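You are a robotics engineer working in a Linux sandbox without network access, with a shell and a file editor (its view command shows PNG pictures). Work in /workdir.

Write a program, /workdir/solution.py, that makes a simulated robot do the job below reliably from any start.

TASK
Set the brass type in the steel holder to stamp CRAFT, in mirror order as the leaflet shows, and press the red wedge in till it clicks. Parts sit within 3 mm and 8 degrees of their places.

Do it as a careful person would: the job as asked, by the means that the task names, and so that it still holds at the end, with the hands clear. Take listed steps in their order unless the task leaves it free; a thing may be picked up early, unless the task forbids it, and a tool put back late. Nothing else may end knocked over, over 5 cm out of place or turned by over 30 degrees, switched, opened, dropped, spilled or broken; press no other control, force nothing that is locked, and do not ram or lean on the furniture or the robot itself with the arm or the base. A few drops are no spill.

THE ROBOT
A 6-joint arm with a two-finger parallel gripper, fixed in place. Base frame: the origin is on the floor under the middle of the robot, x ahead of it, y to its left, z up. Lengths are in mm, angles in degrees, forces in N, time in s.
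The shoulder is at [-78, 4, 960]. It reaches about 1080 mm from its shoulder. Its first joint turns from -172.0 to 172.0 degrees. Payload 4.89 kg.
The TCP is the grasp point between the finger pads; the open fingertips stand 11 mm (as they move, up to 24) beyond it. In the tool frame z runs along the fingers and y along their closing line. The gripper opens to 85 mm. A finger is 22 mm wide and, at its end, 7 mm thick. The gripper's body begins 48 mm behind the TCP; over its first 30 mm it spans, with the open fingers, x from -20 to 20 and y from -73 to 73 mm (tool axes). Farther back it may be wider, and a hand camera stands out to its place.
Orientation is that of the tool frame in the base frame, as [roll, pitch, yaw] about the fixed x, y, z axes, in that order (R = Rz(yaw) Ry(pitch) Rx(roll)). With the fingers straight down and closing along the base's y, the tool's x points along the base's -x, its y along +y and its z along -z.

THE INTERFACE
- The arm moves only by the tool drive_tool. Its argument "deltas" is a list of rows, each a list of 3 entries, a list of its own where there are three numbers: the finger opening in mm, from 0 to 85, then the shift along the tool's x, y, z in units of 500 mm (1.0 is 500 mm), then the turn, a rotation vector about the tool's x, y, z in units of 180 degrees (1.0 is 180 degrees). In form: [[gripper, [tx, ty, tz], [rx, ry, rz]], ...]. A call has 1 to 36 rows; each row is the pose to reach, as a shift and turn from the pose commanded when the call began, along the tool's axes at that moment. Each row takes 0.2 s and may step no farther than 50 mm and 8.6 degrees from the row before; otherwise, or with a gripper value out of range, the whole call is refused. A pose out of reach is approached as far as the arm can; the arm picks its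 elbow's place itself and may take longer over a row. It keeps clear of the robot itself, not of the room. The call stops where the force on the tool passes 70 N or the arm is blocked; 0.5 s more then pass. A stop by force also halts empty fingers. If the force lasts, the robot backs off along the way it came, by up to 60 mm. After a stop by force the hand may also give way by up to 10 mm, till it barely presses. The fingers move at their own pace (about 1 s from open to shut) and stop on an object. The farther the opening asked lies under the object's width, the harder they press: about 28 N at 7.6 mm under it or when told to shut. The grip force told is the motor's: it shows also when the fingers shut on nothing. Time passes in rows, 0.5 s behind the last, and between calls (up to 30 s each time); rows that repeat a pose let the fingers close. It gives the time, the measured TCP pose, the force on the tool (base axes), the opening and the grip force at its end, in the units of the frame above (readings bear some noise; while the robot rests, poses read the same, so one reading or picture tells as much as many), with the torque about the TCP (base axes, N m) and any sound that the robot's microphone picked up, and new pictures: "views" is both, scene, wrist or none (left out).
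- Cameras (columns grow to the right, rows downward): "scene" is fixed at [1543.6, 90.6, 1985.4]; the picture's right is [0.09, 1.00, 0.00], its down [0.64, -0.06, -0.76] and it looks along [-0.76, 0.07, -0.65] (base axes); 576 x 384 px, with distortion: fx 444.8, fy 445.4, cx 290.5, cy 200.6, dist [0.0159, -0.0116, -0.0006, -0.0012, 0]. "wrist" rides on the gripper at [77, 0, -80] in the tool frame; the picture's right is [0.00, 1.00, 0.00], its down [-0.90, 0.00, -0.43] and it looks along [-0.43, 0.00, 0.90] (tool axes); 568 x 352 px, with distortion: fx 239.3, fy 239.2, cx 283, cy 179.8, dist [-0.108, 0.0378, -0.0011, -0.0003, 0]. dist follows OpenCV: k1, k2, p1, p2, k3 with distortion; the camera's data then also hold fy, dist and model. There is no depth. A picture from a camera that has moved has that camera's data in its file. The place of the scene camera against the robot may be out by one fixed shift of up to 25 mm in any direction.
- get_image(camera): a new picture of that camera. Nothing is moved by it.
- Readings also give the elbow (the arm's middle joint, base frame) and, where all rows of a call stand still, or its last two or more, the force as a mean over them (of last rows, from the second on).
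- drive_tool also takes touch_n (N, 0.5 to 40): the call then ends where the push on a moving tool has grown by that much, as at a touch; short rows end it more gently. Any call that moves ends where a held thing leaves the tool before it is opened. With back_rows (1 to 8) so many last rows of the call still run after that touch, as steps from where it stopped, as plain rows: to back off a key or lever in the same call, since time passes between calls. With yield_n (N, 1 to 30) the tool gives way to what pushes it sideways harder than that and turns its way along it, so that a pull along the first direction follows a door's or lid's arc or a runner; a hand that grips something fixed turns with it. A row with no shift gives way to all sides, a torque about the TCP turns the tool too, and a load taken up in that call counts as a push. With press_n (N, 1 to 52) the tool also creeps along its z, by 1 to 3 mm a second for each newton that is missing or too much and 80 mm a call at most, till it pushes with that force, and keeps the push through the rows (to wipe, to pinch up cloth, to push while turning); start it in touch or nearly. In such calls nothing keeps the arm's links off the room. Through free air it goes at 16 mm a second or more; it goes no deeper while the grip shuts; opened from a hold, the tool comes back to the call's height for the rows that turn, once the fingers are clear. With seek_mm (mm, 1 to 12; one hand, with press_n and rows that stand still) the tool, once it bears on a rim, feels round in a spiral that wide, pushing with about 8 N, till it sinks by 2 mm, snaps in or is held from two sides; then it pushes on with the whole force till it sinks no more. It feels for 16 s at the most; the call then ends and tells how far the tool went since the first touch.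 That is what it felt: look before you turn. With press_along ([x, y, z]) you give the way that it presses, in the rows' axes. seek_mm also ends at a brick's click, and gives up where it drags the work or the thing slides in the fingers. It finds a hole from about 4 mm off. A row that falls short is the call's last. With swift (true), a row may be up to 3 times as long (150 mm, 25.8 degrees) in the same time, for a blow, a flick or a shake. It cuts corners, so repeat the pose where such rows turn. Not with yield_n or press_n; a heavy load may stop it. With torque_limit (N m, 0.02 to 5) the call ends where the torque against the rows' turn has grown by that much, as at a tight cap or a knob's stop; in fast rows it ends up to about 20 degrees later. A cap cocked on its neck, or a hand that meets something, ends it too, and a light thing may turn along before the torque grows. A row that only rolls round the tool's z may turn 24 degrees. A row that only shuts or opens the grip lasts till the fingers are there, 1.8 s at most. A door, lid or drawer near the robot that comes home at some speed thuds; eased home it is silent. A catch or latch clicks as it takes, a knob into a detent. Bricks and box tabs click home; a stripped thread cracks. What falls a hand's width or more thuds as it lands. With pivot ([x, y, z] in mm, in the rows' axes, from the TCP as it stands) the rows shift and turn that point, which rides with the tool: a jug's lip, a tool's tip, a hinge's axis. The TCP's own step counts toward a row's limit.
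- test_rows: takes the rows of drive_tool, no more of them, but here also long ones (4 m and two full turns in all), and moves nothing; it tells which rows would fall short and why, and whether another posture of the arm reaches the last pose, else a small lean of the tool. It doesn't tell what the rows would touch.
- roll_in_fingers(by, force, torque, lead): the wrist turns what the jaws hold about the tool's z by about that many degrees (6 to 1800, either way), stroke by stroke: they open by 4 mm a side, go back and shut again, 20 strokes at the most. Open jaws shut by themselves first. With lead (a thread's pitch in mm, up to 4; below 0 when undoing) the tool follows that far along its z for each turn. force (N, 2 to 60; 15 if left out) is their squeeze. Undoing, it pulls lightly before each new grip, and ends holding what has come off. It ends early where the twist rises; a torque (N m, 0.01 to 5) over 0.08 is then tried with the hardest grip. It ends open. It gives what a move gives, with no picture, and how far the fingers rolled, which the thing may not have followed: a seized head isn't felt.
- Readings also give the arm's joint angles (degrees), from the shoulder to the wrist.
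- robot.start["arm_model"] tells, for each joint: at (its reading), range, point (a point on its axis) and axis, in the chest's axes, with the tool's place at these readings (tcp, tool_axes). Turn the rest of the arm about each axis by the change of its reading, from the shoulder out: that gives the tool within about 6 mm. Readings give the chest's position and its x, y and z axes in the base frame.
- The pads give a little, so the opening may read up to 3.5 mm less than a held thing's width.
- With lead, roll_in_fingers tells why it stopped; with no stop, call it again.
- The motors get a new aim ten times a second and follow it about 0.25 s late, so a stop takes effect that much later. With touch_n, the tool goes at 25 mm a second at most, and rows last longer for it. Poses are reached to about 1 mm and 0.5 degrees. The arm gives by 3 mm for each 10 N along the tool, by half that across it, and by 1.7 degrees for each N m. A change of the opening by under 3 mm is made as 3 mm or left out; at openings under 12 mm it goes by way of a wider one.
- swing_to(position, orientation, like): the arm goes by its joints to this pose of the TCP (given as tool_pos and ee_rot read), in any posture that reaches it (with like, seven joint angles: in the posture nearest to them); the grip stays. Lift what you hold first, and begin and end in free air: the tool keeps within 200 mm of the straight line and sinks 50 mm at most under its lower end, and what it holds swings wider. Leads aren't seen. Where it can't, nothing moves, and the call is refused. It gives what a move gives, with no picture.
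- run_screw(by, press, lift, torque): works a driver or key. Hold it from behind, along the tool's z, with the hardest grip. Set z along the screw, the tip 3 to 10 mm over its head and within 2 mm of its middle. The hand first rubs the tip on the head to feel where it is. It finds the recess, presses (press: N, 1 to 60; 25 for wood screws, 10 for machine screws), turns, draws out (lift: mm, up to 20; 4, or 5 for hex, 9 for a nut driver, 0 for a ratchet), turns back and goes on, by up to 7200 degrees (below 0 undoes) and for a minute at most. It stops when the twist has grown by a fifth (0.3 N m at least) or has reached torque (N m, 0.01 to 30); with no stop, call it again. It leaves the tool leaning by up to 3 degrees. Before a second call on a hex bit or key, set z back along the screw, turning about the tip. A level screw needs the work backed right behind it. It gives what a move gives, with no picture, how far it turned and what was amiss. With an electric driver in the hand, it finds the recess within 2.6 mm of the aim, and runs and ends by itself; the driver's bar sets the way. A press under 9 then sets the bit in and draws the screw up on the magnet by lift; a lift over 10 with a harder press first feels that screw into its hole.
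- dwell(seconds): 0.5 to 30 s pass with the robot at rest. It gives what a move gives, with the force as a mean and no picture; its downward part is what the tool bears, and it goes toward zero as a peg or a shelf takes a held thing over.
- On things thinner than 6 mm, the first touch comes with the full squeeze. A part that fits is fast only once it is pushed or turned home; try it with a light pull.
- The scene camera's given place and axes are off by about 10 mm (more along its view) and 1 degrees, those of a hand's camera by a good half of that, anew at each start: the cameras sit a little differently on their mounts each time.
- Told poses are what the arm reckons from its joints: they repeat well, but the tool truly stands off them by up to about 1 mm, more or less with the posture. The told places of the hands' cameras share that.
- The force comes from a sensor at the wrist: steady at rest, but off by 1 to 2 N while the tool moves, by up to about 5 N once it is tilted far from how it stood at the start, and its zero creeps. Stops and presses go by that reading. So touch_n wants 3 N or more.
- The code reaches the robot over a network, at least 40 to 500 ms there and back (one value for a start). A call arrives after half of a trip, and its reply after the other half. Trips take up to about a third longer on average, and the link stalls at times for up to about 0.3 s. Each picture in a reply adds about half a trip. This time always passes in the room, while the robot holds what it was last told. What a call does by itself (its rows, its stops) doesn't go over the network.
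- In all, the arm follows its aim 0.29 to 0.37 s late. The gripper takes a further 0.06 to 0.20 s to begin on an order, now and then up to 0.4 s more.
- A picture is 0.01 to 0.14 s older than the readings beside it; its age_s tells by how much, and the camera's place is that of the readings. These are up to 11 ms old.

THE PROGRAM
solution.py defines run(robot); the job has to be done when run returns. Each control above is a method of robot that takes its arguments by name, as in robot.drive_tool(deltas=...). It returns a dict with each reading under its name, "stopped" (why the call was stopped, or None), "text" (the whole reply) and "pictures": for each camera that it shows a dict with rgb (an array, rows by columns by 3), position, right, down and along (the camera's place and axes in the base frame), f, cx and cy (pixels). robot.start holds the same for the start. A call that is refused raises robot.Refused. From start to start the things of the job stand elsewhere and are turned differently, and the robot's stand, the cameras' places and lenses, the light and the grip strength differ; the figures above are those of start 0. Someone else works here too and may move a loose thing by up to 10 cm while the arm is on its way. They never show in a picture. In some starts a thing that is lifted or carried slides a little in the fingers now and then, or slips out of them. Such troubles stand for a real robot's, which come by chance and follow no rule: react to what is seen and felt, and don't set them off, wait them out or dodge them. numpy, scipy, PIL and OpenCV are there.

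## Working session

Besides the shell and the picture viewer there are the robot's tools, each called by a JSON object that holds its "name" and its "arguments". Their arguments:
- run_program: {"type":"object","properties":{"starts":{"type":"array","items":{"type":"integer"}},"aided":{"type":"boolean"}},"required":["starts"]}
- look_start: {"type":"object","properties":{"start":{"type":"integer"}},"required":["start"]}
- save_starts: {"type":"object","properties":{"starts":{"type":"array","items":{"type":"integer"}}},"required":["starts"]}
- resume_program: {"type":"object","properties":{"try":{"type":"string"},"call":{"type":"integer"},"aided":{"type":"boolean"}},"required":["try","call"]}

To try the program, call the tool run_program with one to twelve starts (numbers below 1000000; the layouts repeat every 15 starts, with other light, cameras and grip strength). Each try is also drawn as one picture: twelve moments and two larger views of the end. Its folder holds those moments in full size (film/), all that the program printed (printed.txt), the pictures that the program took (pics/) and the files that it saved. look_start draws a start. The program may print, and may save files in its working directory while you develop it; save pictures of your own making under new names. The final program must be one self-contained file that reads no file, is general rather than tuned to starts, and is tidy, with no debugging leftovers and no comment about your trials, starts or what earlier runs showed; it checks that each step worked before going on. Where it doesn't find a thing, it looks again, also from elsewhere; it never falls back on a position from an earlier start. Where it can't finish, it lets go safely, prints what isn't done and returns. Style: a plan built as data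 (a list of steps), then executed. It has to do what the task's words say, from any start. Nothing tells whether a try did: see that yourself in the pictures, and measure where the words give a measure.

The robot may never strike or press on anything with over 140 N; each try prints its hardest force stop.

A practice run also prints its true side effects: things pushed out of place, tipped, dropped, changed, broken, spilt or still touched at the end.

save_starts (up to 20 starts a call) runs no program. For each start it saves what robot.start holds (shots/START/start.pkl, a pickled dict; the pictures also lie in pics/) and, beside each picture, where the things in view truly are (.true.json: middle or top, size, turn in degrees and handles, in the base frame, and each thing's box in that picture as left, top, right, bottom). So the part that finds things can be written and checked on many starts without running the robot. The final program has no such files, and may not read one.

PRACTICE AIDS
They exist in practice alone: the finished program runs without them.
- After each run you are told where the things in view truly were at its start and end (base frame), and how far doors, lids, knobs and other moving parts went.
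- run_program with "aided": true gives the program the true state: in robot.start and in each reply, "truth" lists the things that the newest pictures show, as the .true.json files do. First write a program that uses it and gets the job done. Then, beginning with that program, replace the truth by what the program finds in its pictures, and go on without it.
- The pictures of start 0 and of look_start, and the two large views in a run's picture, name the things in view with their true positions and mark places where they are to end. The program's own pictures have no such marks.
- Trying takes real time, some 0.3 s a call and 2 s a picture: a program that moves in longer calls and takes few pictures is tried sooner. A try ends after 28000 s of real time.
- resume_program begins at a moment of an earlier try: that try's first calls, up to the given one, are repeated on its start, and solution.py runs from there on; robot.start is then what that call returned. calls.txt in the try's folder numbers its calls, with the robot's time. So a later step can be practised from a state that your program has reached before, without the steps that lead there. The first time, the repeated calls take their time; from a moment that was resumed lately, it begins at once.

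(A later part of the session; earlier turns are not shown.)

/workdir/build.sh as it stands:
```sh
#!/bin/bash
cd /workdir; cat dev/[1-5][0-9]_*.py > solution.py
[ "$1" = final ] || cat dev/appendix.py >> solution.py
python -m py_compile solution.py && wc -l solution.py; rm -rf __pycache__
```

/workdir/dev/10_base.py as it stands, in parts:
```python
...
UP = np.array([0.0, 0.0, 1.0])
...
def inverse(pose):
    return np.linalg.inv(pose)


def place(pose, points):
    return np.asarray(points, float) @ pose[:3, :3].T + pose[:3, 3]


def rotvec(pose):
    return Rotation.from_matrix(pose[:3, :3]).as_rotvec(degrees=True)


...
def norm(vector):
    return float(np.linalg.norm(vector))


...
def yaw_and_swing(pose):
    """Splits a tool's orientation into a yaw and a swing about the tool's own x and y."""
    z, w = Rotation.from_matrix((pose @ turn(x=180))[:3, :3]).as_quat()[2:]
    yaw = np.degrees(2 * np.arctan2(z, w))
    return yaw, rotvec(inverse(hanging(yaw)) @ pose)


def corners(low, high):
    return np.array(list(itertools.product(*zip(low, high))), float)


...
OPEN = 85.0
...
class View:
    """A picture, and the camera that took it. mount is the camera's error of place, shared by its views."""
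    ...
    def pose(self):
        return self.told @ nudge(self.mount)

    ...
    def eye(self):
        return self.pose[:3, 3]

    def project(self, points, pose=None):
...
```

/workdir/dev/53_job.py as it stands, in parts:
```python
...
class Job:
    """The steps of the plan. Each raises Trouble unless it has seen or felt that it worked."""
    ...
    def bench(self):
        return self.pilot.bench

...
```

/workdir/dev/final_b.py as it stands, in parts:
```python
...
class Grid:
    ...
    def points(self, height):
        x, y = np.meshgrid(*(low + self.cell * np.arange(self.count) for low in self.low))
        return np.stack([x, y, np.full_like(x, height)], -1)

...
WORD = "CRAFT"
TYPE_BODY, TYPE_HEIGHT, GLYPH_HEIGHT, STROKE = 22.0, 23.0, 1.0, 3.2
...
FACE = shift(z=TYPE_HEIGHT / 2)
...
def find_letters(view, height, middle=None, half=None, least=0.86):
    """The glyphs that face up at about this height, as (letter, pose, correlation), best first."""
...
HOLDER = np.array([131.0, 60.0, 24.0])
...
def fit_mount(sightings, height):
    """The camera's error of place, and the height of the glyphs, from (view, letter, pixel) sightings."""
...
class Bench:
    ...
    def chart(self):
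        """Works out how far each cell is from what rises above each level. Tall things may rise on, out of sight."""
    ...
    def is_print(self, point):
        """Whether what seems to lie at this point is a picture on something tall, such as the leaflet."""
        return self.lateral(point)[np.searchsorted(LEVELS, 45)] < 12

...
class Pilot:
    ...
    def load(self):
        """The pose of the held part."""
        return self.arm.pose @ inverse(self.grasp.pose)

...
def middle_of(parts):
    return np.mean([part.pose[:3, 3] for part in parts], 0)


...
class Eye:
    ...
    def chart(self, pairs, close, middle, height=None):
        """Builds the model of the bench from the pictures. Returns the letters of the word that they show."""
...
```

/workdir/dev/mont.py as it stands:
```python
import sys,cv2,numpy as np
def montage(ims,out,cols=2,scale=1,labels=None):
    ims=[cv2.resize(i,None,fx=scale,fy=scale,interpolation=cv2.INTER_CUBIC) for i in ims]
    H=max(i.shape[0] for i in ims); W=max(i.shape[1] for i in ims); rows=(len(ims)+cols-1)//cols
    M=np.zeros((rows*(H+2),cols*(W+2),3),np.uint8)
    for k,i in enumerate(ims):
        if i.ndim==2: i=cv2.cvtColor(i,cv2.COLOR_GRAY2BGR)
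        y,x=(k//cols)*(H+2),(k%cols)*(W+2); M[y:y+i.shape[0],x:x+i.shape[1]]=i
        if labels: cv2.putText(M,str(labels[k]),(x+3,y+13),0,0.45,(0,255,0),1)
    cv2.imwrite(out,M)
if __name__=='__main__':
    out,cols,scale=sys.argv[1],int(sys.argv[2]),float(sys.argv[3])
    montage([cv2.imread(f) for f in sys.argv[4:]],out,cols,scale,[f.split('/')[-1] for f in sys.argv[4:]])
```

```bash
cd /workdir && cat dev/10_base.py; cat dev/appendix.py dev/load.py
```

```text
"""Set the type CRAFT in the steel holder, mirrored, and lock it with the red wedge.

Lengths are in mm, angles in degrees, forces in N. A pose is a 4 x 4 matrix in the base frame.
"""
import functools
import itertools
from dataclasses import dataclass, replace

import cv2
import numpy as np
from scipy import ndimage
from scipy.optimize import least_squares
from scipy.spatial.transform import Rotation

UP = np.array([0.0, 0.0, 1.0])


class Trouble(Exception):
    """A step did not work."""


# ---------------------------------------------------------------- poses

def shift(x=0.0, y=0.0, z=0.0):
    pose = np.eye(4)
    pose[:3, 3] = x, y, z
    return pose


def turn(x=0.0, y=0.0, z=0.0):
    """The turn by this rotation vector."""
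    pose = np.eye(4)
    pose[:3, :3] = cv2.Rodrigues(np.radians([float(x), float(y), float(z)]))[0]
    return pose


def nudge(six):
    return shift(*six[:3]) @ turn(*six[3:6])


def inverse(pose):
    return np.linalg.inv(pose)


def place(pose, points):
    return np.asarray(points, float) @ pose[:3, :3].T + pose[:3, 3]


def rotvec(pose):
    return Rotation.from_matrix(pose[:3, :3]).as_rotvec(degrees=True)


def heading(vector):
    return np.degrees(np.arctan2(vector[1], vector[0]))


def bearing(angle):
    return np.array([np.cos(np.radians(angle)), np.sin(np.radians(angle)), 0.0])


def wrap(angle):
    return (angle + 180) % 360 - 180


def norm(vector):
    return float(np.linalg.norm(vector))


def tilt(pose):
    """The angle between the pose's z and the vertical."""
    return np.degrees(np.arccos(np.clip(pose[2, 2], -1, 1)))


def hanging(yaw, lean=0.0):
    """Fingers down with the camera's side towards yaw; a lean above 0 raises the camera."""
    return turn(z=yaw) @ turn(x=180) @ turn(y=lean)


def yaw_and_swing(pose):
    """Splits a tool's orientation into a yaw and a swing about the tool's own x and y."""
    z, w = Rotation.from_matrix((pose @ turn(x=180))[:3, :3]).as_quat()[2:]
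    yaw = np.degrees(2 * np.arctan2(z, w))
    return yaw, rotvec(inverse(hanging(yaw)) @ pose)


def corners(low, high):
    return np.array(list(itertools.product(*zip(low, high))), float)


def lattice(block, counts):
    """Points spread evenly between the eight corners of a block."""
    shares = [np.linspace((1, 0), (0, 1), count) for count in counts]
    return np.einsum("ia,jb,kc,abcx->ijkx", *shares, block.reshape(2, 2, 2, 3)).reshape(-1, 3)


# ---------------------------------------------------------------- the arm

OPEN = 85.0
PAD = 11.0              # half the width of a finger
ROW_MM, ROW_DEG, CALL_ROWS = 45.0, 8.0, 21


def fingertip(gap):
    """How far the fingertips stand beyond the TCP."""
    return float(np.interp(gap, [0, 22, 40, 60, OPEN], [24, 23.6, 22.2, 18.5, 11]))


def finger_blocks(gap):
    """The fingers and their links as convex blocks in the tool frame."""
    tip, pad = fingertip(gap), gap / 2
    cuts = [(tip, PAD, pad, pad + 7), (tip - 9, PAD, pad, pad + 7.5), (tip - 22, PAD, pad, pad + 15),
            (tip - 40, 12, pad, pad + 19), (tip - 48, 16, 0.8 * pad, pad + 31), (-62, 19, 0.4 * pad, 53 + pad / 2)]
    rings = [corners((-x, inner, z), (x, outer, z))[::2] for z, x, inner, outer in cuts]
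    return [np.r_[a, b] * [1, side, 1] for a, b in zip(rings, rings[1:]) for side in (1, -1)]


def tool_pose(reply):
    pose = shift(*reply["tool_pos"])
    pose[:3, :3] = Rotation.from_euler("xyz", reply["ee_rot"], degrees=True).as_matrix()
    return pose


class Arm:
    """Straight moves in the base frame, and what the joints allow."""

    def __init__(self, robot):
        self.robot = robot
        self.reply = robot.start
        self.pose = self.aim = tool_pose(robot.start)
        self.opening = OPEN
        self.sounds = []
        model = robot.start["arm_model"]
        points = np.array(model["point"]) + robot.start["chest position"]
        tcp = np.array(model["tcp"]) + robot.start["chest position"]
        side, fingers = np.array(model["axis"][1]), np.array(model["axis"][6])
        wrist = points[6] + fingers * ((points[5] - points[6]) @ fingers)
        self.foot = points[0]
        self.upper = norm(np.cross(points[3] - points[1], side))
        self.fore = norm(np.cross(points[4] - points[3], side))
        self.offset = (wrist - self.foot) @ side
        self.link = norm(wrist - points[5])
        self.hand = norm(tcp - wrist)

    @property
    def gap(self):
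        return self.reply["finger_gap"]

    def outward(self, point):
        """The bearing and the distance of a point from the first joint's axis."""
        ray = np.asarray(point)[:2] - self.foot[:2]
        return heading(ray), norm(ray)

    def posture(self, pose):
        """Base, elbow, wrist and roll angles at a pose, and the middles of the wrist's housings."""
        fingers = pose[:3, 2]
        wrist = pose[:3, 3] - self.hand * fingers
        azimuth, radius = self.outward(wrist)
        base = azimuth - np.degrees(np.arcsin(min(1.0, self.offset / radius)))
        side = bearing(base + 90)
        link = np.cross(fingers, side)
        link /= norm(link)
        knuckle = wrist - self.link * link
        span = norm(knuckle - self.offset * side - self.foot)
        bend = (span ** 2 - self.upper ** 2 - self.fore ** 2) / (2 * self.upper * self.fore)
        elbow = np.degrees(np.arccos(np.clip(bend, -1, 1)))
        roll = np.degrees(np.arctan2(link @ pose[:3, 1], -link @ pose[:3, 0]))
        swivel = np.degrees(np.arccos(np.clip(fingers @ side, -1, 1)))
        return base, elbow, swivel, roll, np.array([wrist, knuckle, knuckle - self.offset * side])

    def reaches(self, pose, least_bend=12.0, grace=0.0):
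        base, elbow, swivel, roll, _ = self.posture(pose)
        return elbow >= least_bend and max(abs(base) - 160, elbow - 150, 22 - swivel, swivel - 150, abs(roll) - 170) < grace

    def within_reach(self, pose, least_bend):
        """The pose, drawn in towards the base as far as the elbow needs."""
        step = shift(*(-2 * bearing(self.outward(pose[:3, 3])[0])))
        for _ in range(200):
            if self.posture(pose)[1] >= least_bend:
                break
            pose = step @ pose
        return pose

    def line(self, start, goal, stride=ROW_MM):
        """Poses from start to goal, turning the way round that the last joint allows."""
        (yaw0, swing0), (yaw1, swing1) = yaw_and_swing(start), yaw_and_swing(goal)
        (base0, bend0, _, roll0, _), (base1, bend1, _, roll1, _) = self.posture(start), self.posture(goal)
        expected = (base1 - base0) - (roll1 - roll0)
        spin = expected + wrap(yaw1 - yaw0 - expected)
        way = goal[:3, 3] - start[:3, 3]
        count = int(max(1, np.ceil(norm(way) / stride), np.ceil((abs(spin) + norm(swing1 - swing0)) / ROW_DEG)))
        poses = []
        for part in np.arange(1, count + 1) / count:
            pose = (shift(*(start[:3, 3] + part * way)) @ hanging(yaw0 + part * spin)
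                    @ turn(*(swing0 + part * (swing1 - swing0))))
            poses.append(self.within_reach(pose, min(bend0, bend1, 25.0) - 3))
        return poses

    def follow(self, poses, opening=None, **options):
        """Drives through the poses. Returns why the arm stopped short, or None."""
        if opening is not None:
            self.opening = float(np.clip(opening, 0, OPEN))
        rows, last = [], self.aim
        for pose in poses:
            step = inverse(last) @ pose
            count = int(max(1, np.ceil(norm(step[:3, 3]) / (ROW_MM + 3))))
            rows += [last @ nudge(np.r_[step[:3, 3], rotvec(step)] * k / count) for k in range(1, count + 1)]
            last = pose
        for first in range(0, len(rows), CALL_ROWS):
            stop = self._call(rows[first:first + CALL_ROWS], options)
            if stop:
                return stop
        return None

    def _call(self, rows, options):
        steps = [inverse(self.aim) @ row for row in rows]
        deltas = [[self.opening, (step[:3, 3] / 500).tolist(), (rotvec(step) / 180).tolist()] for step in steps]
        self.reply = self.robot.drive_tool(deltas=deltas, **options)
        self.pose = tool_pose(self.reply)
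        if self.reply.get("heard"):
            self.sounds.append(str(self.reply["heard"]))
        stop = self.reply["stopped"] or ("out of reach" if "out of reach" in self.reply["text"] else None)
        if not stop:
            self.aim = rows[-1]
        elif "row's line" in stop and norm(rotvec(steps[-1])) < 0.01:
            way = rows[-1][:3, 3] - self.aim[:3, 3]
            got = (self.pose[:3, 3] - self.aim[:3, 3]) @ way / max(way @ way, 1e-9)
            self.aim = shift(*(way * got)) @ self.aim
        else:
            self.aim = self.pose
        return stop

    def move(self, goal, stride=ROW_MM, opening=None, **options):
        poses = self.line(self.aim, goal, stride)
        return self.follow(poses + poses[-1:], opening, **options)

    def slide(self, way, stride=ROW_MM, **options):
        """Shifts the tool by a vector of the base frame."""
        count = int(max(1, np.ceil(norm(way) / stride)))
        return self.follow([shift(*(way * k / count)) @ self.aim for k in range(1, count + 1)], **options)

    def feel(self, way, force=4.0, stride=1.5):
        """Creeps along a vector. Returns whether something stopped the tool twice at the same place."""
        goal, touched = self.aim[:3, 3] + way, None
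        for _ in range(5):
            stop = self.slide(goal - self.aim[:3, 3], stride, touch_n=force)
            if not stop or "force" not in stop:
                return False
            if touched is not None and abs((self.pose[:3, 3] - touched) @ way) < 0.4 * norm(way):
                break
            touched, stride = self.pose[:3, 3], min(stride, 1.0)
        return True

    def grip(self, opening):
        self.follow([self.aim] * 2, opening)
        return self.gap


# ---------------------------------------------------------------- pictures

class View:
    """A picture, and the camera that took it. mount is the camera's error of place, shared by its views."""

    def __init__(self, picture, mount=None, tool=None, gap=OPEN):
        self.rgb = np.asarray(picture["rgb"])[..., :3].astype(np.float32)
        self.told = shift(*picture["position"])
        axes = np.array([picture["right"], picture["down"], picture["along"]]).T
        self.told[:3, :3] = Rotation.from_matrix(axes).as_matrix()
        self.focal = np.array([picture["f"], picture.get("fy", picture["f"])], float)
        self.centre = np.array([picture["cx"], picture["cy"]], float)
        self.dist = np.array(picture.get("dist", np.zeros(5)), float)
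        self.mount = np.zeros(6) if mount is None else mount
        self.tool, self.gap = tool, gap

    def shine(self):
        return np.sqrt(self.rgb[..., :2].mean(-1) + 4)

    def yellow(self):
        """Polished brass is yellow, or white where it glares."""
        return np.sqrt(np.maximum(self.rgb[..., 1] - np.minimum(self.rgb[..., 2], 180), 0) + 10)

    @property
    def pose(self):
        return self.told @ nudge(self.mount)

    @property
    def eye(self):
        return self.pose[:3, 3]

    def project(self, points, pose=None):
        pose = self.pose if pose is None else pose
        local = (np.asarray(points, float) - pose[:3, 3]) @ pose[:3, :3]
        flat = local[..., :2] / np.maximum(local[..., 2:], 1e-3)
        x, y = np.clip(flat[..., 0], -9, 9), np.clip(flat[..., 1], -9, 9)
        k1, k2, p1, p2, k3 = self.dist
        r2 = np.minimum(x * x + y * y, 3.0)
        radial = 1 + r2 * (k1 + r2 * (k2 + r2 * k3))
        bent = np.stack([x * radial + 2 * p1 * x * y + p2 * (r2 + 2 * x * x),
                         y * radial + 2 * p2 * x * y + p1 * (r2 + 2 * y * y)], -1)
        return bent * self.focal + self.centre

    def ground(self, pixels, height):
        """The points at this height that the pixels show."""
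        flat = (np.asarray(pixels, float).reshape(-1, 1, 2) - self.centre) / self.focal
        flat = cv2.undistortPoints(flat, np.eye(3), self.dist).reshape(-1, 2)
        rays = np.c_[flat, np.ones(len(flat))] @ self.pose[:3, :3].T
        return self.eye + rays * ((height - self.eye[2]) / np.minimum(rays[:, 2:], -1e-3))

    def faces(self, pose):
        """The cosine of the angle between a pose's z and the way to the camera."""
        ray = self.eye - pose[:3, 3]
        return ray @ pose[:3, 2] / norm(ray)

    def sees(self, point):
        return sample(cv2.erode(self.shown(), np.ones((25, 25))), self.project([point]))[0] > 0.5

    def shown(self, blocks=()):
        """1 where the picture shows the room, 0 at its border, on the hand and on these convex blocks."""
        mask = np.zeros(self.rgb.shape[:2], np.uint8)
        mask[3:-3, 3:-3] = 1
        hand = [] if self.tool is None else [place(self.tool, block) for block in finger_blocks(self.gap)]
        for block in hand + list(blocks):
            cv2.fillConvexPoly(mask, cv2.convexHull(np.int32(self.project(block))), 0)
        return np.float32(mask)


# ---- development logging (not part of the final program)
import pickle as _pk, time as _time, traceback as _tb
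_F=open('dev.log','w'); _T={}; _V=[]; _J=[]
np.set_printoptions(suppress=True,precision=1,linewidth=170)
def _log(*a):
    print('%6.1f'%(_J[0].arm.reply['t'] if _J else 0),*a,file=_F,flush=True)
def _tn(n): return 'locking wedge' if n==WEDGE else 'type holder' if n=='holder' else 'letter %s type'%n.lower()
def _fmt(x):
    if isinstance(x,np.ndarray) and x.shape==(4,4): return '[%s yaw %.1f tilt %.1f]'%(x[:3,3],heading(x[:3,0]),tilt(x))
    if isinstance(x,Part): return x.name
    if isinstance(x,Grasp): return 'G(%s w%.0f c%.1f dn%d)'%(_fmt(x.pose),x.width,x.cost,x.lean)
    if isinstance(x,View): return 'v%s'%getattr(x,'n','?')
    if isinstance(x,(float,np.floating)): return '%.2f'%x
    if isinstance(x,(list,tuple)): return '('+', '.join(map(_fmt,x[:4]))+('..' if len(x)>4 else '')+')'
    return str(x)[:60]
_D=[0]
def _trace(owner,name,args=True,result=True,after=None):
    f=getattr(owner,name) if owner else globals()[name]
    def g(*a,**k):
        b=a[1:] if owner else a
        head='  '*_D[0]+name+(' '+' '.join(map(_fmt,b)) if args else ''); _D[0]+=1
        if owner is Job: _log(head,'...')
        try: r=f(*a,**k)
        except BaseException as e:
            _log(head,'RAISED',repr(e)[:150]); raise
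        finally: _D[0]-=1
        if owner is not Job or after: _log(head,'->',_fmt(r) if result else '',after(a,r) if after else '')
        return r
    setattr(owner,name,g) if owner else globals().__setitem__(name,g)
    return g
def _truth(n):
    t=_T.get(_tn(n)); return 'TRUE %s yaw %s tilt %s'%(t['centre'],t['yaw'],t['tilt']) if t else ''
_init=Job.__init__
def _i(self,robot):
    _init(self,robot); _J[:]=[self]; gi=robot.get_image
    class _R:
        def __getattr__(s,n): return getattr(robot,n)
        def get_image(s,**k):
            o=gi(**k)
            for t in o.get('truth') or []: _T[t['name']]=t
            return o
    self.eye.robot=_R()
Job.__init__=_i
_snap=Eye.snap
def _s(self):
    p0=self.arm.pose; v=_snap(self); v.n=len(_V); b=self.bench
    d=(inverse(p0)@v.tool)
    if norm(d[:3,3])>2.5: _log('DRIFT v%d'%v.n,d[:3,3],rotvec(d))
    _V.append(None if len(_V)>260 else dict(rgb=np.uint8(v.rgb),told=v.told,focal=v.focal,centre=v.centre,dist=v.dist,tool=v.tool,gap=v.gap,truth=dict(_T),t=self.arm.reply['t']))
    return v
Eye.snap=_s
_trace(Eye,'look')
_trace(Eye,'chart',False,True,lambda a,r:'h %.1f'%a[0].bench.height)
_trace(Eye,'calibrate',False,True,lambda a,r:str(a[0].mount))
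_trace(None,'fit_mount',False)
for _n in ('measure_holder','confirm_holder'): _trace(Eye,_n,False,True,lambda a,r:_fmt(a[0].bench.holder)+_truth('holder'))
_trace(None,'guess_pose',False)
_trace(Eye,'examine',True,True,lambda a,r:_fmt(a[1].pose)+_truth(a[1].name))
_trace(Eye,'leads'); _trace(Eye,'locate'); _trace(Eye,'locate_holder',False)
_trace(Eye,'read_glyph',False)
_last={}
def _keep(name):
    f=globals()[name]
    def g(*a,**k):
        r=f(*a,**k); _last['q']=r[1]; return r
    globals()[name]=g
_keep('fit_letter'); _keep('fit_outline')
_refit=Eye.refit
def _r(self,part,view,pose,*a):
    r=_refit(self,part,view,pose,*a); e=None if r is None else inverse(pose)@r
    _log('  '*_D[0]+'refit',part.name,_fmt(view),'hand' if a else '','q %.3f'%_last['q'],None if r is None else (e[:3,3],rotvec(e)),_fmt(r),_truth(part.name)); return r
Eye.refit=_r
_trace(Hand,'pick',True,True,lambda a,r:'gap %.1f'%a[0].arm.gap); _trace(Hand,'transfer',False); _trace(Hand,'set_aside',False); _trace(Hand,'fetch',False)
_trace(Pilot,'feel',True,True,lambda a,r:'%s F %s'%(a[0].arm.pose[:3,3],a[0].arm.reply['ft_force'])+(' slot %s'%_J[0].slot_place(a[0].held,a[0].load) if a[0].held else ''))
_call=Arm._call
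def _c(self,rows,options):
    r=_call(self,rows,options)
    if r and not ('force' in r and 'touch_n' in options): _log('STOP',r,_fmt(rows[-1]),'bend %.1f'%self.posture(rows[-1])[1])
    if self.reply.get('heard'): _log('HEARD',self.reply['heard'])
    return r
Arm._call=_c
for _n in ('lower','recover','gauge'): _trace(Job,_n)
PLAN=[replace(s,action=_trace(Job,s.action.__name__) if s.arguments in ((),('C',)) else getattr(Job,s.action.__name__)) for s in PLAN]
_run=run
def run(robot):
    t0=_time.process_time()
    try: _run(robot)
    except Exception: _tb.print_exc(file=_F); print(_tb.format_exc()[-600:])
    finally:
        _log('cpu %.0f'%(_time.process_time()-t0))
        _pk.dump((_V,_J[0].eye.mount,_J[0].bench and _J[0].bench.height),open('views.pkl','wb'))
_route=Pilot.route; _ND=[0]
def _rt(self,goal,gaps):
    try: return _route(self,goal,gaps)
    except Trouble:
        if _ND[0]<3:
            b=self.bench
            _pk.dump(dict(aim=self.arm.aim,goal=goal,gaps=gaps,arm={k:v for k,v in vars(self.arm).items() if k not in('robot','reply')},
              bench={k:v for k,v in vars(b).items() if k not in ('grid','parts','seated')},parts={n:p.pose for n,p in b.parts.items()}),open('noway%d.pkl'%_ND[0],'wb'))
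        _ND[0]+=1; _log('NOWAY',_fmt(self.arm.aim),_fmt(goal),self.arm.posture(self.arm.aim)[:4],self.arm.posture(goal)[:4]); raise
Pilot.route=_rt
import pickle,sys,time,glob
sys.path.insert(0,'/workdir/dev')
from mont import montage
for f in sorted(glob.glob('/workdir/dev/[1-5][0-9]_*.py')): exec(compile(open(f).read(),f,'exec'))
mounts=pickle.load(open('/workdir/data/learn.pkl','rb'))[1]
np.set_printoptions(suppress=True,precision=2,linewidth=170)
def data(s):
    start,L=pickle.load(open(f'/workdir/data/{s}.pkl','rb')); T={t['name']:t for t in start['truth']}; out=[]
    for name,o,rep in L:
        for t in o['truth']: T[t['name']]=t
        out.append((name,View(o['pictures']['wrist'],mounts[s].copy(),tool_pose(rep),rep['finger_gap']),dict(T)))
    return start,out
def bgr(v): return np.uint8(v.rgb[...,::-1]).copy()
def crop(v,p,half=40,size=160):
    u=v.project(p); h=half*v.focal[0]/norm(p-v.eye)
    M=np.array([[2*h/size,0,u[0]-h],[0,2*h/size,u[1]-h]]); return cv2.warpAffine(bgr(v),M,(size,size),flags=cv2.INTER_CUBIC|cv2.WARP_INVERSE_MAP)
class Lazy:
    def __init__(s,V,mount): s.V,s.mount=V,mount
    def __len__(s): return len(s.V)
    def __getitem__(s,k):
        d=s.V[k]; v=View.__new__(View); v.__dict__.update(d); v.rgb=np.float32(d['rgb']); v.mount=s.mount.copy(); v.n=k; return v
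def runviews(folder):
    V,mount,height=pickle.load(open(f'/workdir/runs/{folder}/views.pkl','rb'))
    return Lazy(V,mount),height
def tn(n): return 'locking wedge' if n==WEDGE else 'type holder' if n=='holder' else 'letter %s type'%n.lower()
```

```bash
cd /workdir && ls runs/039_start302 && head -c 1500 runs/039_start302/calls.txt && ls runs/039_start302/pics | wc -l && tail -5 runs/039_start302/calls.txt | cut -c1-300; cat dev/res.sh dev/resume.py
```

```text
calls.txt
film
film.png
pics
printed.txt
solution.py
1 0.1 s get_image
2 2.5 s drive_tool
3 6.8 s drive_tool
4 6.9 s get_image
5 8.4 s drive_tool
6 8.6 s get_image
7 10.6 s drive_tool
8 10.8 s get_image
9 12.7 s drive_tool
10 12.8 s get_image
11 18.3 s drive_tool
12 19.7 s drive_tool
13 19.9 s get_image
14 21.4 s drive_tool
15 21.5 s get_image
16 23.4 s drive_tool
17 23.5 s get_image
18 25.4 s drive_tool
19 25.6 s get_image
20 43.2 s drive_tool
21 45.9 s drive_tool
22 46.0 s get_image
23 50.0 s drive_tool
24 50.1 s get_image
25 54.0 s drive_tool
26 54.2 s get_image
27 58.1 s drive_tool
28 58.3 s get_image
29 61.6 s drive_tool
30 61.8 s get_image
31 65.7 s drive_tool
32 65.9 s get_image
33 69.8 s drive_tool
34 70.0 s get_image
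35 75.9 s drive_tool
36 76.1 s get_image
37 79.8 s drive_tool
38 80.0 s get_image
39 83.7 s drive_tool
40 83.8 s get_image
41 87.6 s drive_tool
42 87.7 s get_image
43 90.7 s drive_tool
44 90.8 s get_image
45 94.8 s drive_tool
46 94.9 s get_image
47 98.8 s drive_tool
48 99.0 s get_image
49 130.2 s drive_tool
50 130.3 s get_image
51 135.5 s drive_tool
52 136.9 s drive_tool
53 137.1 s get_image
54 142.5 s drive_tool
55 142.6 s get_image
56 146.6 s drive_tool
57 146.7 s get_image
58 151.9 s drive_tool
59 154.5 s drive_tool
60 154.7 s get_image
61 159.6 s drive_tool
62 159.7 s get_image
63 163.5 s drive_tool
64 163.6 s get_image
65 168.8 s drive_tool
66 172.4 s drive_tool
67 172.6 s get_image
68 176.3 s drive_tool
69 176.5 s get_image
70 183.1 s drive_tool
71 183.3 s get_image
72 186.6 s drive_tool
73 186.8 s g346
552 1190.7 s get_image
553 1199.0 s drive_tool
554 1200.5 s drive_tool
555 1200.6 s get_image
556 1202.2 s drive_tool
#!/bin/bash
cd /workdir; cp dev/res_$1.json dev/resume.json; ./build.sh; cat dev/resume.py >> solution.py


# ---- practice-only: rebuild the state of an earlier try and go on from there
import json as _js
_cfg=_js.load(open('/workdir/dev/resume.json'))
_init3=Job.__init__
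def _i3(self,robot):
    st=_pk.load(open('/workdir/shots/%d/start.pkl'%_cfg['start'],'rb'))
    class R:
        start=st
        def __getattr__(s,n): return getattr(robot,n)
    _init3(self,R())
    a=self.arm; now=robot.dwell(seconds=0.5); a.reply=now; a.pose=a.aim=tool_pose(now); a.opening=min(85.,now['finger_gap'])
    V,mount,height=_pk.load(open('/workdir/runs/%s/views.pkl'%_cfg['run'],'rb'))
    self.eye.mount[:]=mount; vs=[]
    for d in V[:_cfg['sweep']]:
        v=View.__new__(View); v.__dict__.update(d); v.rgb=np.float32(d['rgb']); v.mount=self.eye.mount; vs.append(v)
    pairs=[(vs[i],vs[i+1]) for i in range(len(vs)-1) if i%4!=3]
    x,y,z,yaw=_cfg['holder']
    letters=self.eye.chart(pairs,[],np.array([x,y,z]),height); self.eye.chart(pairs,[],middle_of(letters),height)
    b=self.bench; b.holder=shift(x,y,z)@turn(z=yaw); b.adopt(b.holder@shift(z=-HOLDER[2]/2),HOLDER)
    for l in _cfg['seated']:
        p=b.parts[l]; p.pose=self.in_slot(p,seat(l)); b.seated.append(p)
    for n,pos in _cfg['loose'].items():
        p=b.parts[n]
        if p.pose is not None: b.adopt(p.pose,p.size)
        p.pose=shift(*pos); p.sure=False; b.adopt(p.pose,p.size)
    b.chart()
    self.done={s for s in PLAN[:_cfg['done']]}
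Job.__init__=_i3
```

```bash
cd /workdir && ./build.sh && echo ok
```

```text
1980 solution.py
ok
```

```bash
cd /workdir && ls runs/039_start302/pics | head -8; cat runs/039_start302/pics/$(ls runs/039_start302/pics | grep wrist.json | sed -n 3p); cat dev/fake.py; cat dev/mont.py; cat dev/30_parts.py
```

```text
000_scene.json
000_scene.png
000_wrist.json
000_wrist.png
001_scene.json
001_scene.png
005_wrist.json
005_wrist.png
{"position": [774.5, -219.1, 1092.0], "right": [0.9084, -0.4182, 0.0031], "down": [-0.4037, -0.8749, 0.2675], "along": [-0.1092, -0.2442, -0.9636], "f": 239.3, "cx": 283.0, "cy": 179.8, "fy": 239.2, "dist": [-0.108, 0.0378, -0.0011, -0.0003, 0], "model": "radial", "age_s": 0.043}exec(open('/workdir/dev/load.py').read())
import re
class FakeRobot:
    Refused=RuntimeError
    def __init__(s,start): s.start=start
def fakejob(f):
    s=int(f.split('start')[1])%15; start=pickle.load(open(f'/workdir/data/{s}.pkl','rb'))[0]
    V,h=runviews(f); t0=float(re.search(r'([\d.]+)\s+chart',open(f'/workdir/runs/{f}/dev.log').read())[1])
    vs=[V[k] for k in range(8) if V.V[k]['t']<=t0+.1]
    pairs=[(a,b) for a,b in zip(vs,vs[1:]) if norm(rotvec(inverse(a.told)@b.told))<3]
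    job=Job(FakeRobot(start)); T=V.V[14]['truth']
    job.eye.chart(pairs,[],np.mean([T[tn(l)]['centre'] for l in WORD],0),h); b=job.bench
    t=T['type holder']; b.move_holder(shift(*t['centre'][:2],h+24)@turn(z=t['yaw'])); b.adopt(b.holder@shift(z=-12),HOLDER)
    t=T['locking wedge']; w=b.parts[WEDGE]; w.pose=shift(*t['centre'])@turn(z=t['yaw'])@turn(y=90); b.adopt(w.pose,w.size); b.chart()
    return job
import sys,cv2,numpy as np
def montage(ims,out,cols=2,scale=1,labels=None):
    ims=[cv2.resize(i,None,fx=scale,fy=scale,interpolation=cv2.INTER_CUBIC) for i in ims]
    H=max(i.shape[0] for i in ims); W=max(i.shape[1] for i in ims); rows=(len(ims)+cols-1)//cols
    M=np.zeros((rows*(H+2),cols*(W+2),3),np.uint8)
    for k,i in enumerate(ims):
        if i.ndim==2: i=cv2.cvtColor(i,cv2.COLOR_GRAY2BGR)
        y,x=(k//cols)*(H+2),(k%cols)*(W+2); M[y:y+i.shape[0],x:x+i.shape[1]]=i
        if labels: cv2.putText(M,str(labels[k]),(x+3,y+13),0,0.45,(0,255,0),1)
    cv2.imwrite(out,M)
if __name__=='__main__':
    out,cols,scale=sys.argv[1],int(sys.argv[2]),float(sys.argv[3])
    montage([cv2.imread(f) for f in sys.argv[4:]],out,cols,scale,[f.split('/')[-1] for f in sys.argv[4:]])


# ---------------------------------------------------------------- loose parts in any position
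# A part's frame lies in its middle. Upright, z points up and the part goes into the slot along x.

WEDGE = "wedge"
RESTS = [turn(), turn(x=180), turn(x=90), turn(y=90), turn(x=-90), turn(y=-90)]


@dataclass(eq=False)
class Part:
    name: str
    pose: np.ndarray = None
    sure: bool = False
    missed: np.ndarray = None   # where a picture last failed to show it

    @property
    def size(self):
        return np.array([16.0, 21.0, 30.0] if self.name == WEDGE else [TYPE_WIDTH[self.name], TYPE_BODY, TYPE_HEIGHT])

    @property
    def box(self):
        return corners(-self.size / 2, self.size / 2)

    def shape(self):
        """Its corners. The wedge narrows at its lower end."""
        x, y, z = self.size / 2
        if self.name == WEDGE:
            return np.r_[corners((-x, -y, 5 - z), (x, y, z)), corners((2.5 - x, -y, -z), (x - 2.5, y, -z))[::2]]
        return corners((-x, -y, -z), (x, y, z - GLYPH_HEIGHT))

    def foot(self, pose):
        return place(pose, self.shape)[:, 2].min()

    def resting(self, pose, height):
        return shift(z=height - self.foot(pose)) @ pose

    def shows_glyph(self, pose, view):
        return self.name != WEDGE and (tilt(pose) < 50 or view.faces(pose) > 0.6)

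    def quarters(self, pose):
        """The four turns of the part's frame that have z along its uppermost axis."""
        rest = max(RESTS, key=lambda rest: (pose @ rest)[2, 2])
        return [rest @ turn(z=yaw) for yaw in range(0, 360, 90)]

    def steadied(self, pose, height):
        """A measured pose, made level and set on the bench where it nearly is."""
        quarter = self.quarters(pose)[0]
        if tilt(pose @ quarter) < 8:
            pose = shift(*pose[:3, 3]) @ turn(z=heading((pose @ quarter)[:3, 0])) @ inverse(quarter)
        return self.resting(pose, height) if self.foot(pose) < height + 3 else pose

    def colour(self, view):
        """Above 0 where a picture has this part's colour: red, or brass."""
        red, green, blue = cv2.split(cv2.GaussianBlur(view.rgb, (0, 0), 0.6))
        if self.name == WEDGE:
            return (red + blue) / 2 - 1.05 * green - 1
        hue = np.minimum(green - 0.48 * red, (0.72 + red / 1000) * red - green)
        return np.minimum((0.42 + green / 3000) * green - blue - 2, 3 * hue)


def depth_inside(outline, pixels):
    """How far each pixel lies inside the convex hull of the outline."""
    hull = outline[cv2.convexHull(np.float32(outline), returnPoints=False).ravel()]
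    edges = np.roll(hull, -1, 0) - hull
    normals = edges[:, ::-1] * [-1, 1] / (np.linalg.norm(edges, axis=1, keepdims=True) + 1e-9)
    return (normals @ pixels.T - (hull * normals).sum(1)[:, None]).min(0)


def outline_misfit(view, part, middle, blocks=(), rim=0.0):
    """A function of the part's pose: where the picture lacks or exceeds its outline above the height rim."""
    colour, camera = part.colour(view), view.pose
    high, low = (morph(colour, np.ones((5, 5))) for morph in (cv2.dilate, cv2.erode))
    cover = np.where((high > 2) & (low < 0), (colour - low) / (high - low + 1e-6), colour > 2)
    scale = view.focal[0] / ((middle - view.eye) @ camera[:3, 2])
    pixels = view.project(middle) + scale * Grid((0, 0), 27, 1.0).points(0)[..., :2].reshape(-1, 2)
    pixels = pixels[sample(view.shown(blocks), pixels) > 0.5]
    if not len(pixels):
        return lambda at: np.zeros(0)
    vague = np.zeros_like(cover)
    if part.name != WEDGE:      # a sort's dark face, and glare on its sides, may be in the outline or out of it
        dark = np.float32(view.rgb[..., 2] < 0.4 * np.median(sample(view.rgb, pixels)[:, 2]))
        vague = np.maximum(cv2.morphologyEx(dark, cv2.MORPH_CLOSE, np.ones((int(2.5 * scale) * 2 + 3,) * 2)),
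                           view.rgb[..., 0] > 240)
    least, most = (sample(cv2.GaussianBlur(np.float32(image), (0, 0), 0.5 * scale), pixels)
                   for image in (cover, np.maximum(cover, vague)))
    soft = 1.6 * scale + 1

    def misfit(at):
        outline = view.project(np.maximum(place(at, part.shape), (-np.inf, -np.inf, rim)), camera)
        inside = np.clip(0.5 + depth_inside(outline, pixels) / soft, 0, 1)
        return (inside - np.clip(inside, least, most)) / 22

    return misfit


def fit_outline(misfits, pose, slack, yaw=0.0):
    """The pose that fits the part's outlines best, and the mean misfit there."""
    pose = fit_pose(lambda at: 80 * np.concatenate([misfit(at) for misfit in misfits]), pose, slack, yaw)
    return pose, np.mean([norm(misfit(pose)) ** 2 for misfit in misfits])


def guess_pose(misfits, middle):
    """Tries a part on each of its sides round about this point. Returns the pose that fits its outlines best."""
    fits = []
    for rest in RESTS[:4]:
        poses = [shift(*middle) @ turn(z=yaw) @ rest for yaw in range(0, 360 if tilt(rest) % 180 else 180, 15)]
        costs = np.array([sum(norm(misfit(pose)) ** 2 for misfit in misfits) for pose in poses])
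        for k in np.flatnonzero((costs <= np.roll(costs, 1)) & (costs < np.roll(costs, -1))):
            fits.append(fit_outline(misfits, poses[k], FREE))
    best = min(fits, key=lambda fit: fit[1], default=[shift(*middle)])[0]
    fits = [fit_outline(misfits, best @ turn(*other), FREE) for other in ((0, 0, 0), (180, 0, 0), (0, 0, 90))]
    return min(fits, key=lambda fit: fit[1])[0]


def turn_to_glyph(views, letter, box):
    """Turns a sort within its outline till its glyph is where a picture has it; where none has, face down."""
    fits = [(max((box @ turn(x=roll) for roll in range(0, 360, 90)), key=tilt), 0.75)]
    for rest, yaw in itertools.product(RESTS, range(0, 360, 90)):
        pose = box @ rest @ turn(z=yaw)
        view = max(views, key=lambda view: view.faces(pose))
        if view.faces(pose) > 0.45:
            fits.append((pose, fit_letter([view], letter, pose, (3, 3, 3, 3, 3, 5))[1]))
    return max(fits, key=lambda fit: fit[1])[0]


def blobs(view, part, height, blocks=()):
    """The middles of the patches that have the part's colour and about its size, put at this height."""
    mask = np.uint8(part.colour(view) > 3) & np.uint8(view.shown(blocks))
    _, _, stats, pixels = cv2.connectedComponentsWithStats(cv2.morphologyEx(mask, cv2.MORPH_OPEN, np.ones((2, 2))))
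    if len(pixels) < 2:
        return []
    points = view.ground(pixels[1:], height)
    areas = stats[1:, cv2.CC_STAT_AREA] * ((points - view.eye) @ view.pose[:3, 2] / view.focal[0]) ** 2
    return list(points[(areas > 120) & (areas < 2200)])


def crossing(views, points):
    """Where the rays from the cameras through these points come closest, and by how much they miss it."""
    rays = [(point - view.eye) / norm(point - view.eye) for view, point in zip(views, points)]
    across = np.array([np.eye(3) - np.outer(ray, ray) for ray in rays])
    middle = np.linalg.solve(across.sum(0) + 1e-4 * np.eye(3), np.einsum("kij,kj->i", across, points) + 1e-4 * points[0])
    return middle, max(norm(a @ (middle - point)) for a, point in zip(across, points))


def triangulate(glyphs):
    """A letter's pose from sightings (view, pose, match) at a guessed height, and by how much their rays miss it."""
    face, miss = crossing([view for view, _, _ in glyphs], [(pose @ FACE)[:3, 3] for _, pose, _ in glyphs])
    best = max(glyphs, key=lambda sighting: sighting[2])[1]
    return shift(*(face - (best @ FACE)[:3, 3])) @ best, miss


def fit_mount(sightings, height):
    """The camera's error of place, and the height of the glyphs, from (view, letter, pixel) sightings."""
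    pairs = np.array([(i, j) for i, j in itertools.combinations(range(len(sightings)), 2)
                      if sightings[i][1] == sightings[j][1]])
    mount = sightings[0][0].mount

    def gaps(values):
        mount[:] = values[:6]
        points = np.array([view.ground(pixel, values[6])[0, :2] for view, _, pixel in sightings])
        return points[pairs[:, 0]] - points[pairs[:, 1]]

    values = np.r_[mount, height]
    for scale in (15, 8, 4, 2, 1):
        weights = 1 / (1 + (gaps(values) ** 2).sum(1, keepdims=True) / scale ** 2)
        values = least_squares(lambda v: np.r_[(weights * gaps(v)).ravel(), v[:6] / (10, 10, 10, 1, 1, 1)], values).x
    return values[6], np.percentile(np.linalg.norm(gaps(values), axis=1), 40)
```

{"name": "save_starts", "arguments": {"starts": [302,303,311]}}

```text
shots/302: start.pkl, pics/000_scene.true.json, pics/000_wrist.true.json
shots/303: start.pkl, pics/000_scene.true.json, pics/000_wrist.true.json
shots/311: start.pkl, pics/000_scene.true.json, pics/000_wrist.true.json
```

```bash
cd /workdir && cat > dev/pics.py <<'EOF'
exec(open('/workdir/dev/load.py').read())
import json,os
class FakeRobot:
    Refused=RuntimeError
    def __init__(s,start): s.start=start
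def open_try(folder):
    s=int(folder.split('start')[1]); start=pickle.load(open(f'/workdir/shots/{s}/start.pkl','rb'))
    job=Job(FakeRobot(start)); files=sorted(glob.glob(f'/workdir/runs/{folder}/pics/*_wrist.json'))[1:]
    def view(k,gap=OPEN):
        d=json.load(open(files[k])); d['rgb']=cv2.imread(files[k][:-4]+'png')[...,::-1]
        v=View(d,job.eye.mount,gap=gap); v.tool=v.told@inverse(job.eye.lens); v.n=int(os.path.basename(files[k])[:3]); return v
    return job,view,len(files)
def rebuild(job,view,nsweep,ncal):
    vs=[view(k,0) for k in range(nsweep)]
    pairs=[(a,b) for a,b in zip(vs,vs[1:]) if norm(rotvec(inverse(a.told)@b.told))<3]
    area=vs[0].tool[:3,3]*[1,1,0]+750*UP
    letters=job.eye.chart(pairs,[],area)
    close=[view(k) for k in range(nsweep,nsweep+ncal)]; height=(letters[0].pose@FACE)[2,3]
    for least in (0.78,0.86):
        sightings=[(v,l,v.project((p@FACE)[:3,3])) for v in close for l,p,_ in find_letters(v,height,least=least) if l in WORD and not job.bench.is_print(p[:3,3])]
        height,sc=fit_mount(sightings,height)
    print('scatter',sc,height,job.eye.mount)
    job.eye.chart(pairs,close,middle_of(letters),height-TYPE_HEIGHT)
    return pairs,close
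def plan_picture(job,out,marks=(),scale=1.6,centre=None,half=300):
    b=job.bench; c=b.middle if centre is None else np.array(centre); n=int(2*half*scale); im=np.full((n,n,3),255,np.uint8)
    px=lambda p:(int((half-(p[1]-c[1]))*scale),int((half-(p[0]-c[0]))*scale))
    P=b.points[b.points[:,2]>b.height+7]; P=P[np.argsort(P[:,2])]
    col=cv2.applyColorMap(np.uint8(np.clip((P[:,2]-b.height)*1.5,0,255))[:,None],cv2.COLORMAP_JET)[:,0]
    for p,k in zip(P,col): cv2.circle(im,px(p),1,k.tolist(),-1)
    for nme,p in b.parts.items():
        if p.pose is not None:
            cv2.polylines(im,[cv2.convexHull(np.int32([px(q) for q in place(p.pose,p.box)]))],True,(0,0,0),1); cv2.putText(im,nme[0],px(p.pose[:3,3]),0,0.5,(0,0,255),1)
    if b.holder is not None: cv2.polylines(im,[cv2.convexHull(np.int32([px(q) for q in place(b.holder,corners(-HOLDER/2,HOLDER/2))]))],True,(0,0,0),1)
    for m in marks: cv2.drawMarker(im,px(m),(255,0,255),0,10)
    cv2.imwrite(out,im)
EOF
cat > dev/t_302.py <<'EOF'
exec(open('/workdir/dev/pics.py').read())
job,view,n=open_try(sys.argv[1])
for k in range(n):
    v=view(k); y,s=yaw_and_swing(v.tool); print(k,v.n,v.tool[:3,3].round(0),round(y),s.round(0))
EOF
python3 dev/t_302.py 039_start302 | sed -n '1,20p;60,100p'
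```

```text
0 5 [ 716. -348. 1000.] 65 [-0. 10. -0.]
1 7 [ 750. -275. 1000.] 65 [-0. 10. -0.]
2 9 [ 784. -203. 1000.] 65 [-0. 10. -0.]
3 12 [ 817. -130. 1000.] 65 [-0. 10. -0.]
4 16 [ 748. -276. 1000.] 245 [ 0. 10. -0.]
5 18 [ 714. -348. 1000.] 245 [-0. 10. -0.]
6 21 [ 681. -421. 1000.] 245 [-0. 10.  0.]
7 23 [ 648. -493.  999.] 245 [-0. 10.  0.]
8 27 [ 671. -234.  852.] 24 [ 0.  0. -0.]
9 30 [ 677. -258.  849.] 114 [ 0. 20.  0.]
10 32 [ 659. -236.  853.] 204 [-0. -0. -0.]
11 35 [ 653. -212.  849.] -66 [ 0. 20.  0.]
12 37 [ 673. -212.  891.] 249 [  0. -15.  -0.]
13 40 [ 699. -247.  897.] 159 [ 0. -0.  0.]
14 42 [ 658. -258.  891.] 69 [  0. -15.  -0.]
15 45 [825. -72. 823.] 40 [ 0. -0. -0.]
16 47 [846. -77. 821.] 130 [-0.  8.  0.]
17 50 [842. -55. 823.] 220 [0. 0. 0.]
18 52 [821. -50. 821.] -50 [ 0.  8. -0.]
19 55 [834. -40. 897.] 265 [ -0. -15.   0.]
59 254 [ 874. -313.  835.] 0 [0. 0. 0.]
60 257 [ 905. -311.  831.] 210 [ 0. -7. -0.]
61 259 [ 905. -310.  775.] 210 [ 0. -7. -0.]
62 261 [ 905. -311.  775.] 210 [ 0. -7.  0.]
63 266 [ 794. -264.  832.] 181 [ 0. -7.  0.]
64 283 [ 787. -264.  845.] 181 [ 0. -7. -0.]
65 286 [969. -87. 831.] 193 [-0. -7.  0.]
66 288 [969. -87. 776.] 193 [-0. -7.  0.]
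67 293 [990. -82. 840.] 193 [ -0. -12.  -0.]
68 296 [957. -64. 835.] -46 [0. 0. 0.]
69 298 [967. -61. 906.] -67 [ 0. 10.  0.]
70 301 [ 962. -107.  905.] 48 [ 0. 10. -0.]
71 304 [1001.  -85.  851.] 3 [-0. 24.  0.]
72 308 [1049.  -59.  871.] 153 [ -0. -24.   0.]
73 312 [ 828. -263.  854.] 181 [-0. -0. -0.]
74 315 [ 758. -266.  854.] 1 [ 0.  0. -0.]
75 317 [ 815. -344.  838.] 1 [ 0.  0. -0.]
76 320 [ 861. -369.  838.] 121 [-0. -0. -0.]
77 322 [ 862. -317.  838.] 241 [-0. -0. -0.]
78 325 [ 856. -329.  821.] 60 [  0. -18.  -0.]
79 327 [ 833. -334.  821.] 150 [  0. -18.  -0.]
80 329 [ 837. -356.  821.] 240 [ -0. -18.  -0.]
81 331 [ 848. -346.  823.] -45 [ 0. -6.  0.]
82 334 [ 824. -263.  826.] 181 [-0. -0. -0.]
83 337 [ 829. -263.  854.] 181 [-0. -0.  0.]
84 340 [ 758. -267.  854.] 1 [0. 0. 0.]
85 343 [ 824. -263.  827.] 181 [0. 0. 0.]
86 346 [ 828. -263.  854.] 181 [ 0.  0. -0.]
87 349 [ 758. -267.  854.] 1 [ 0. -0. -0.]
88 353 [ 824. -262.  827.] 181 [-0.  0.  0.]
89 356 [ 828. -263.  854.] 181 [-0.  0. -0.]
90 359 [ 758. -267.  854.] 1 [ 0.  0. -0.]
91 362 [ 824. -262.  826.] 181 [ 0.  0. -0.]
92 366 [ 828. -263.  854.] 181 [ 0.  0. -0.]
93 369 [ 758. -267.  853.] 1 [ 0.  0. -0.]
94 372 [ 824. -263.  826.] 181 [ 0.  0. -0.]
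95 375 [ 829. -263.  853.] 181 [0. 0. 0.]
96 378 [ 759. -267.  854.] 1 [ 0.  0. -0.]
97 382 [ 824. -263.  826.] 181 [0. 0. 0.]
98 385 [ 828. -262.  854.] 181 [ 0.  0. -0.]
99 388 [ 758. -266.  854.] 1 [ 0. -0. -0.]
```

```bash
cd /workdir && cat > dev/t_302.py <<'EOF'
exec(open('/workdir/dev/pics.py').read())
job,view,n=open_try('039_start302')
ks=[17,65,66,67,68,69,70,71,72,75,76,79]
montage([bgr(view(k)) for k in ks],'/workdir/m.png',3,0.9,ks)
EOF
python3 dev/t_302.py
```

```text
(no output)
```

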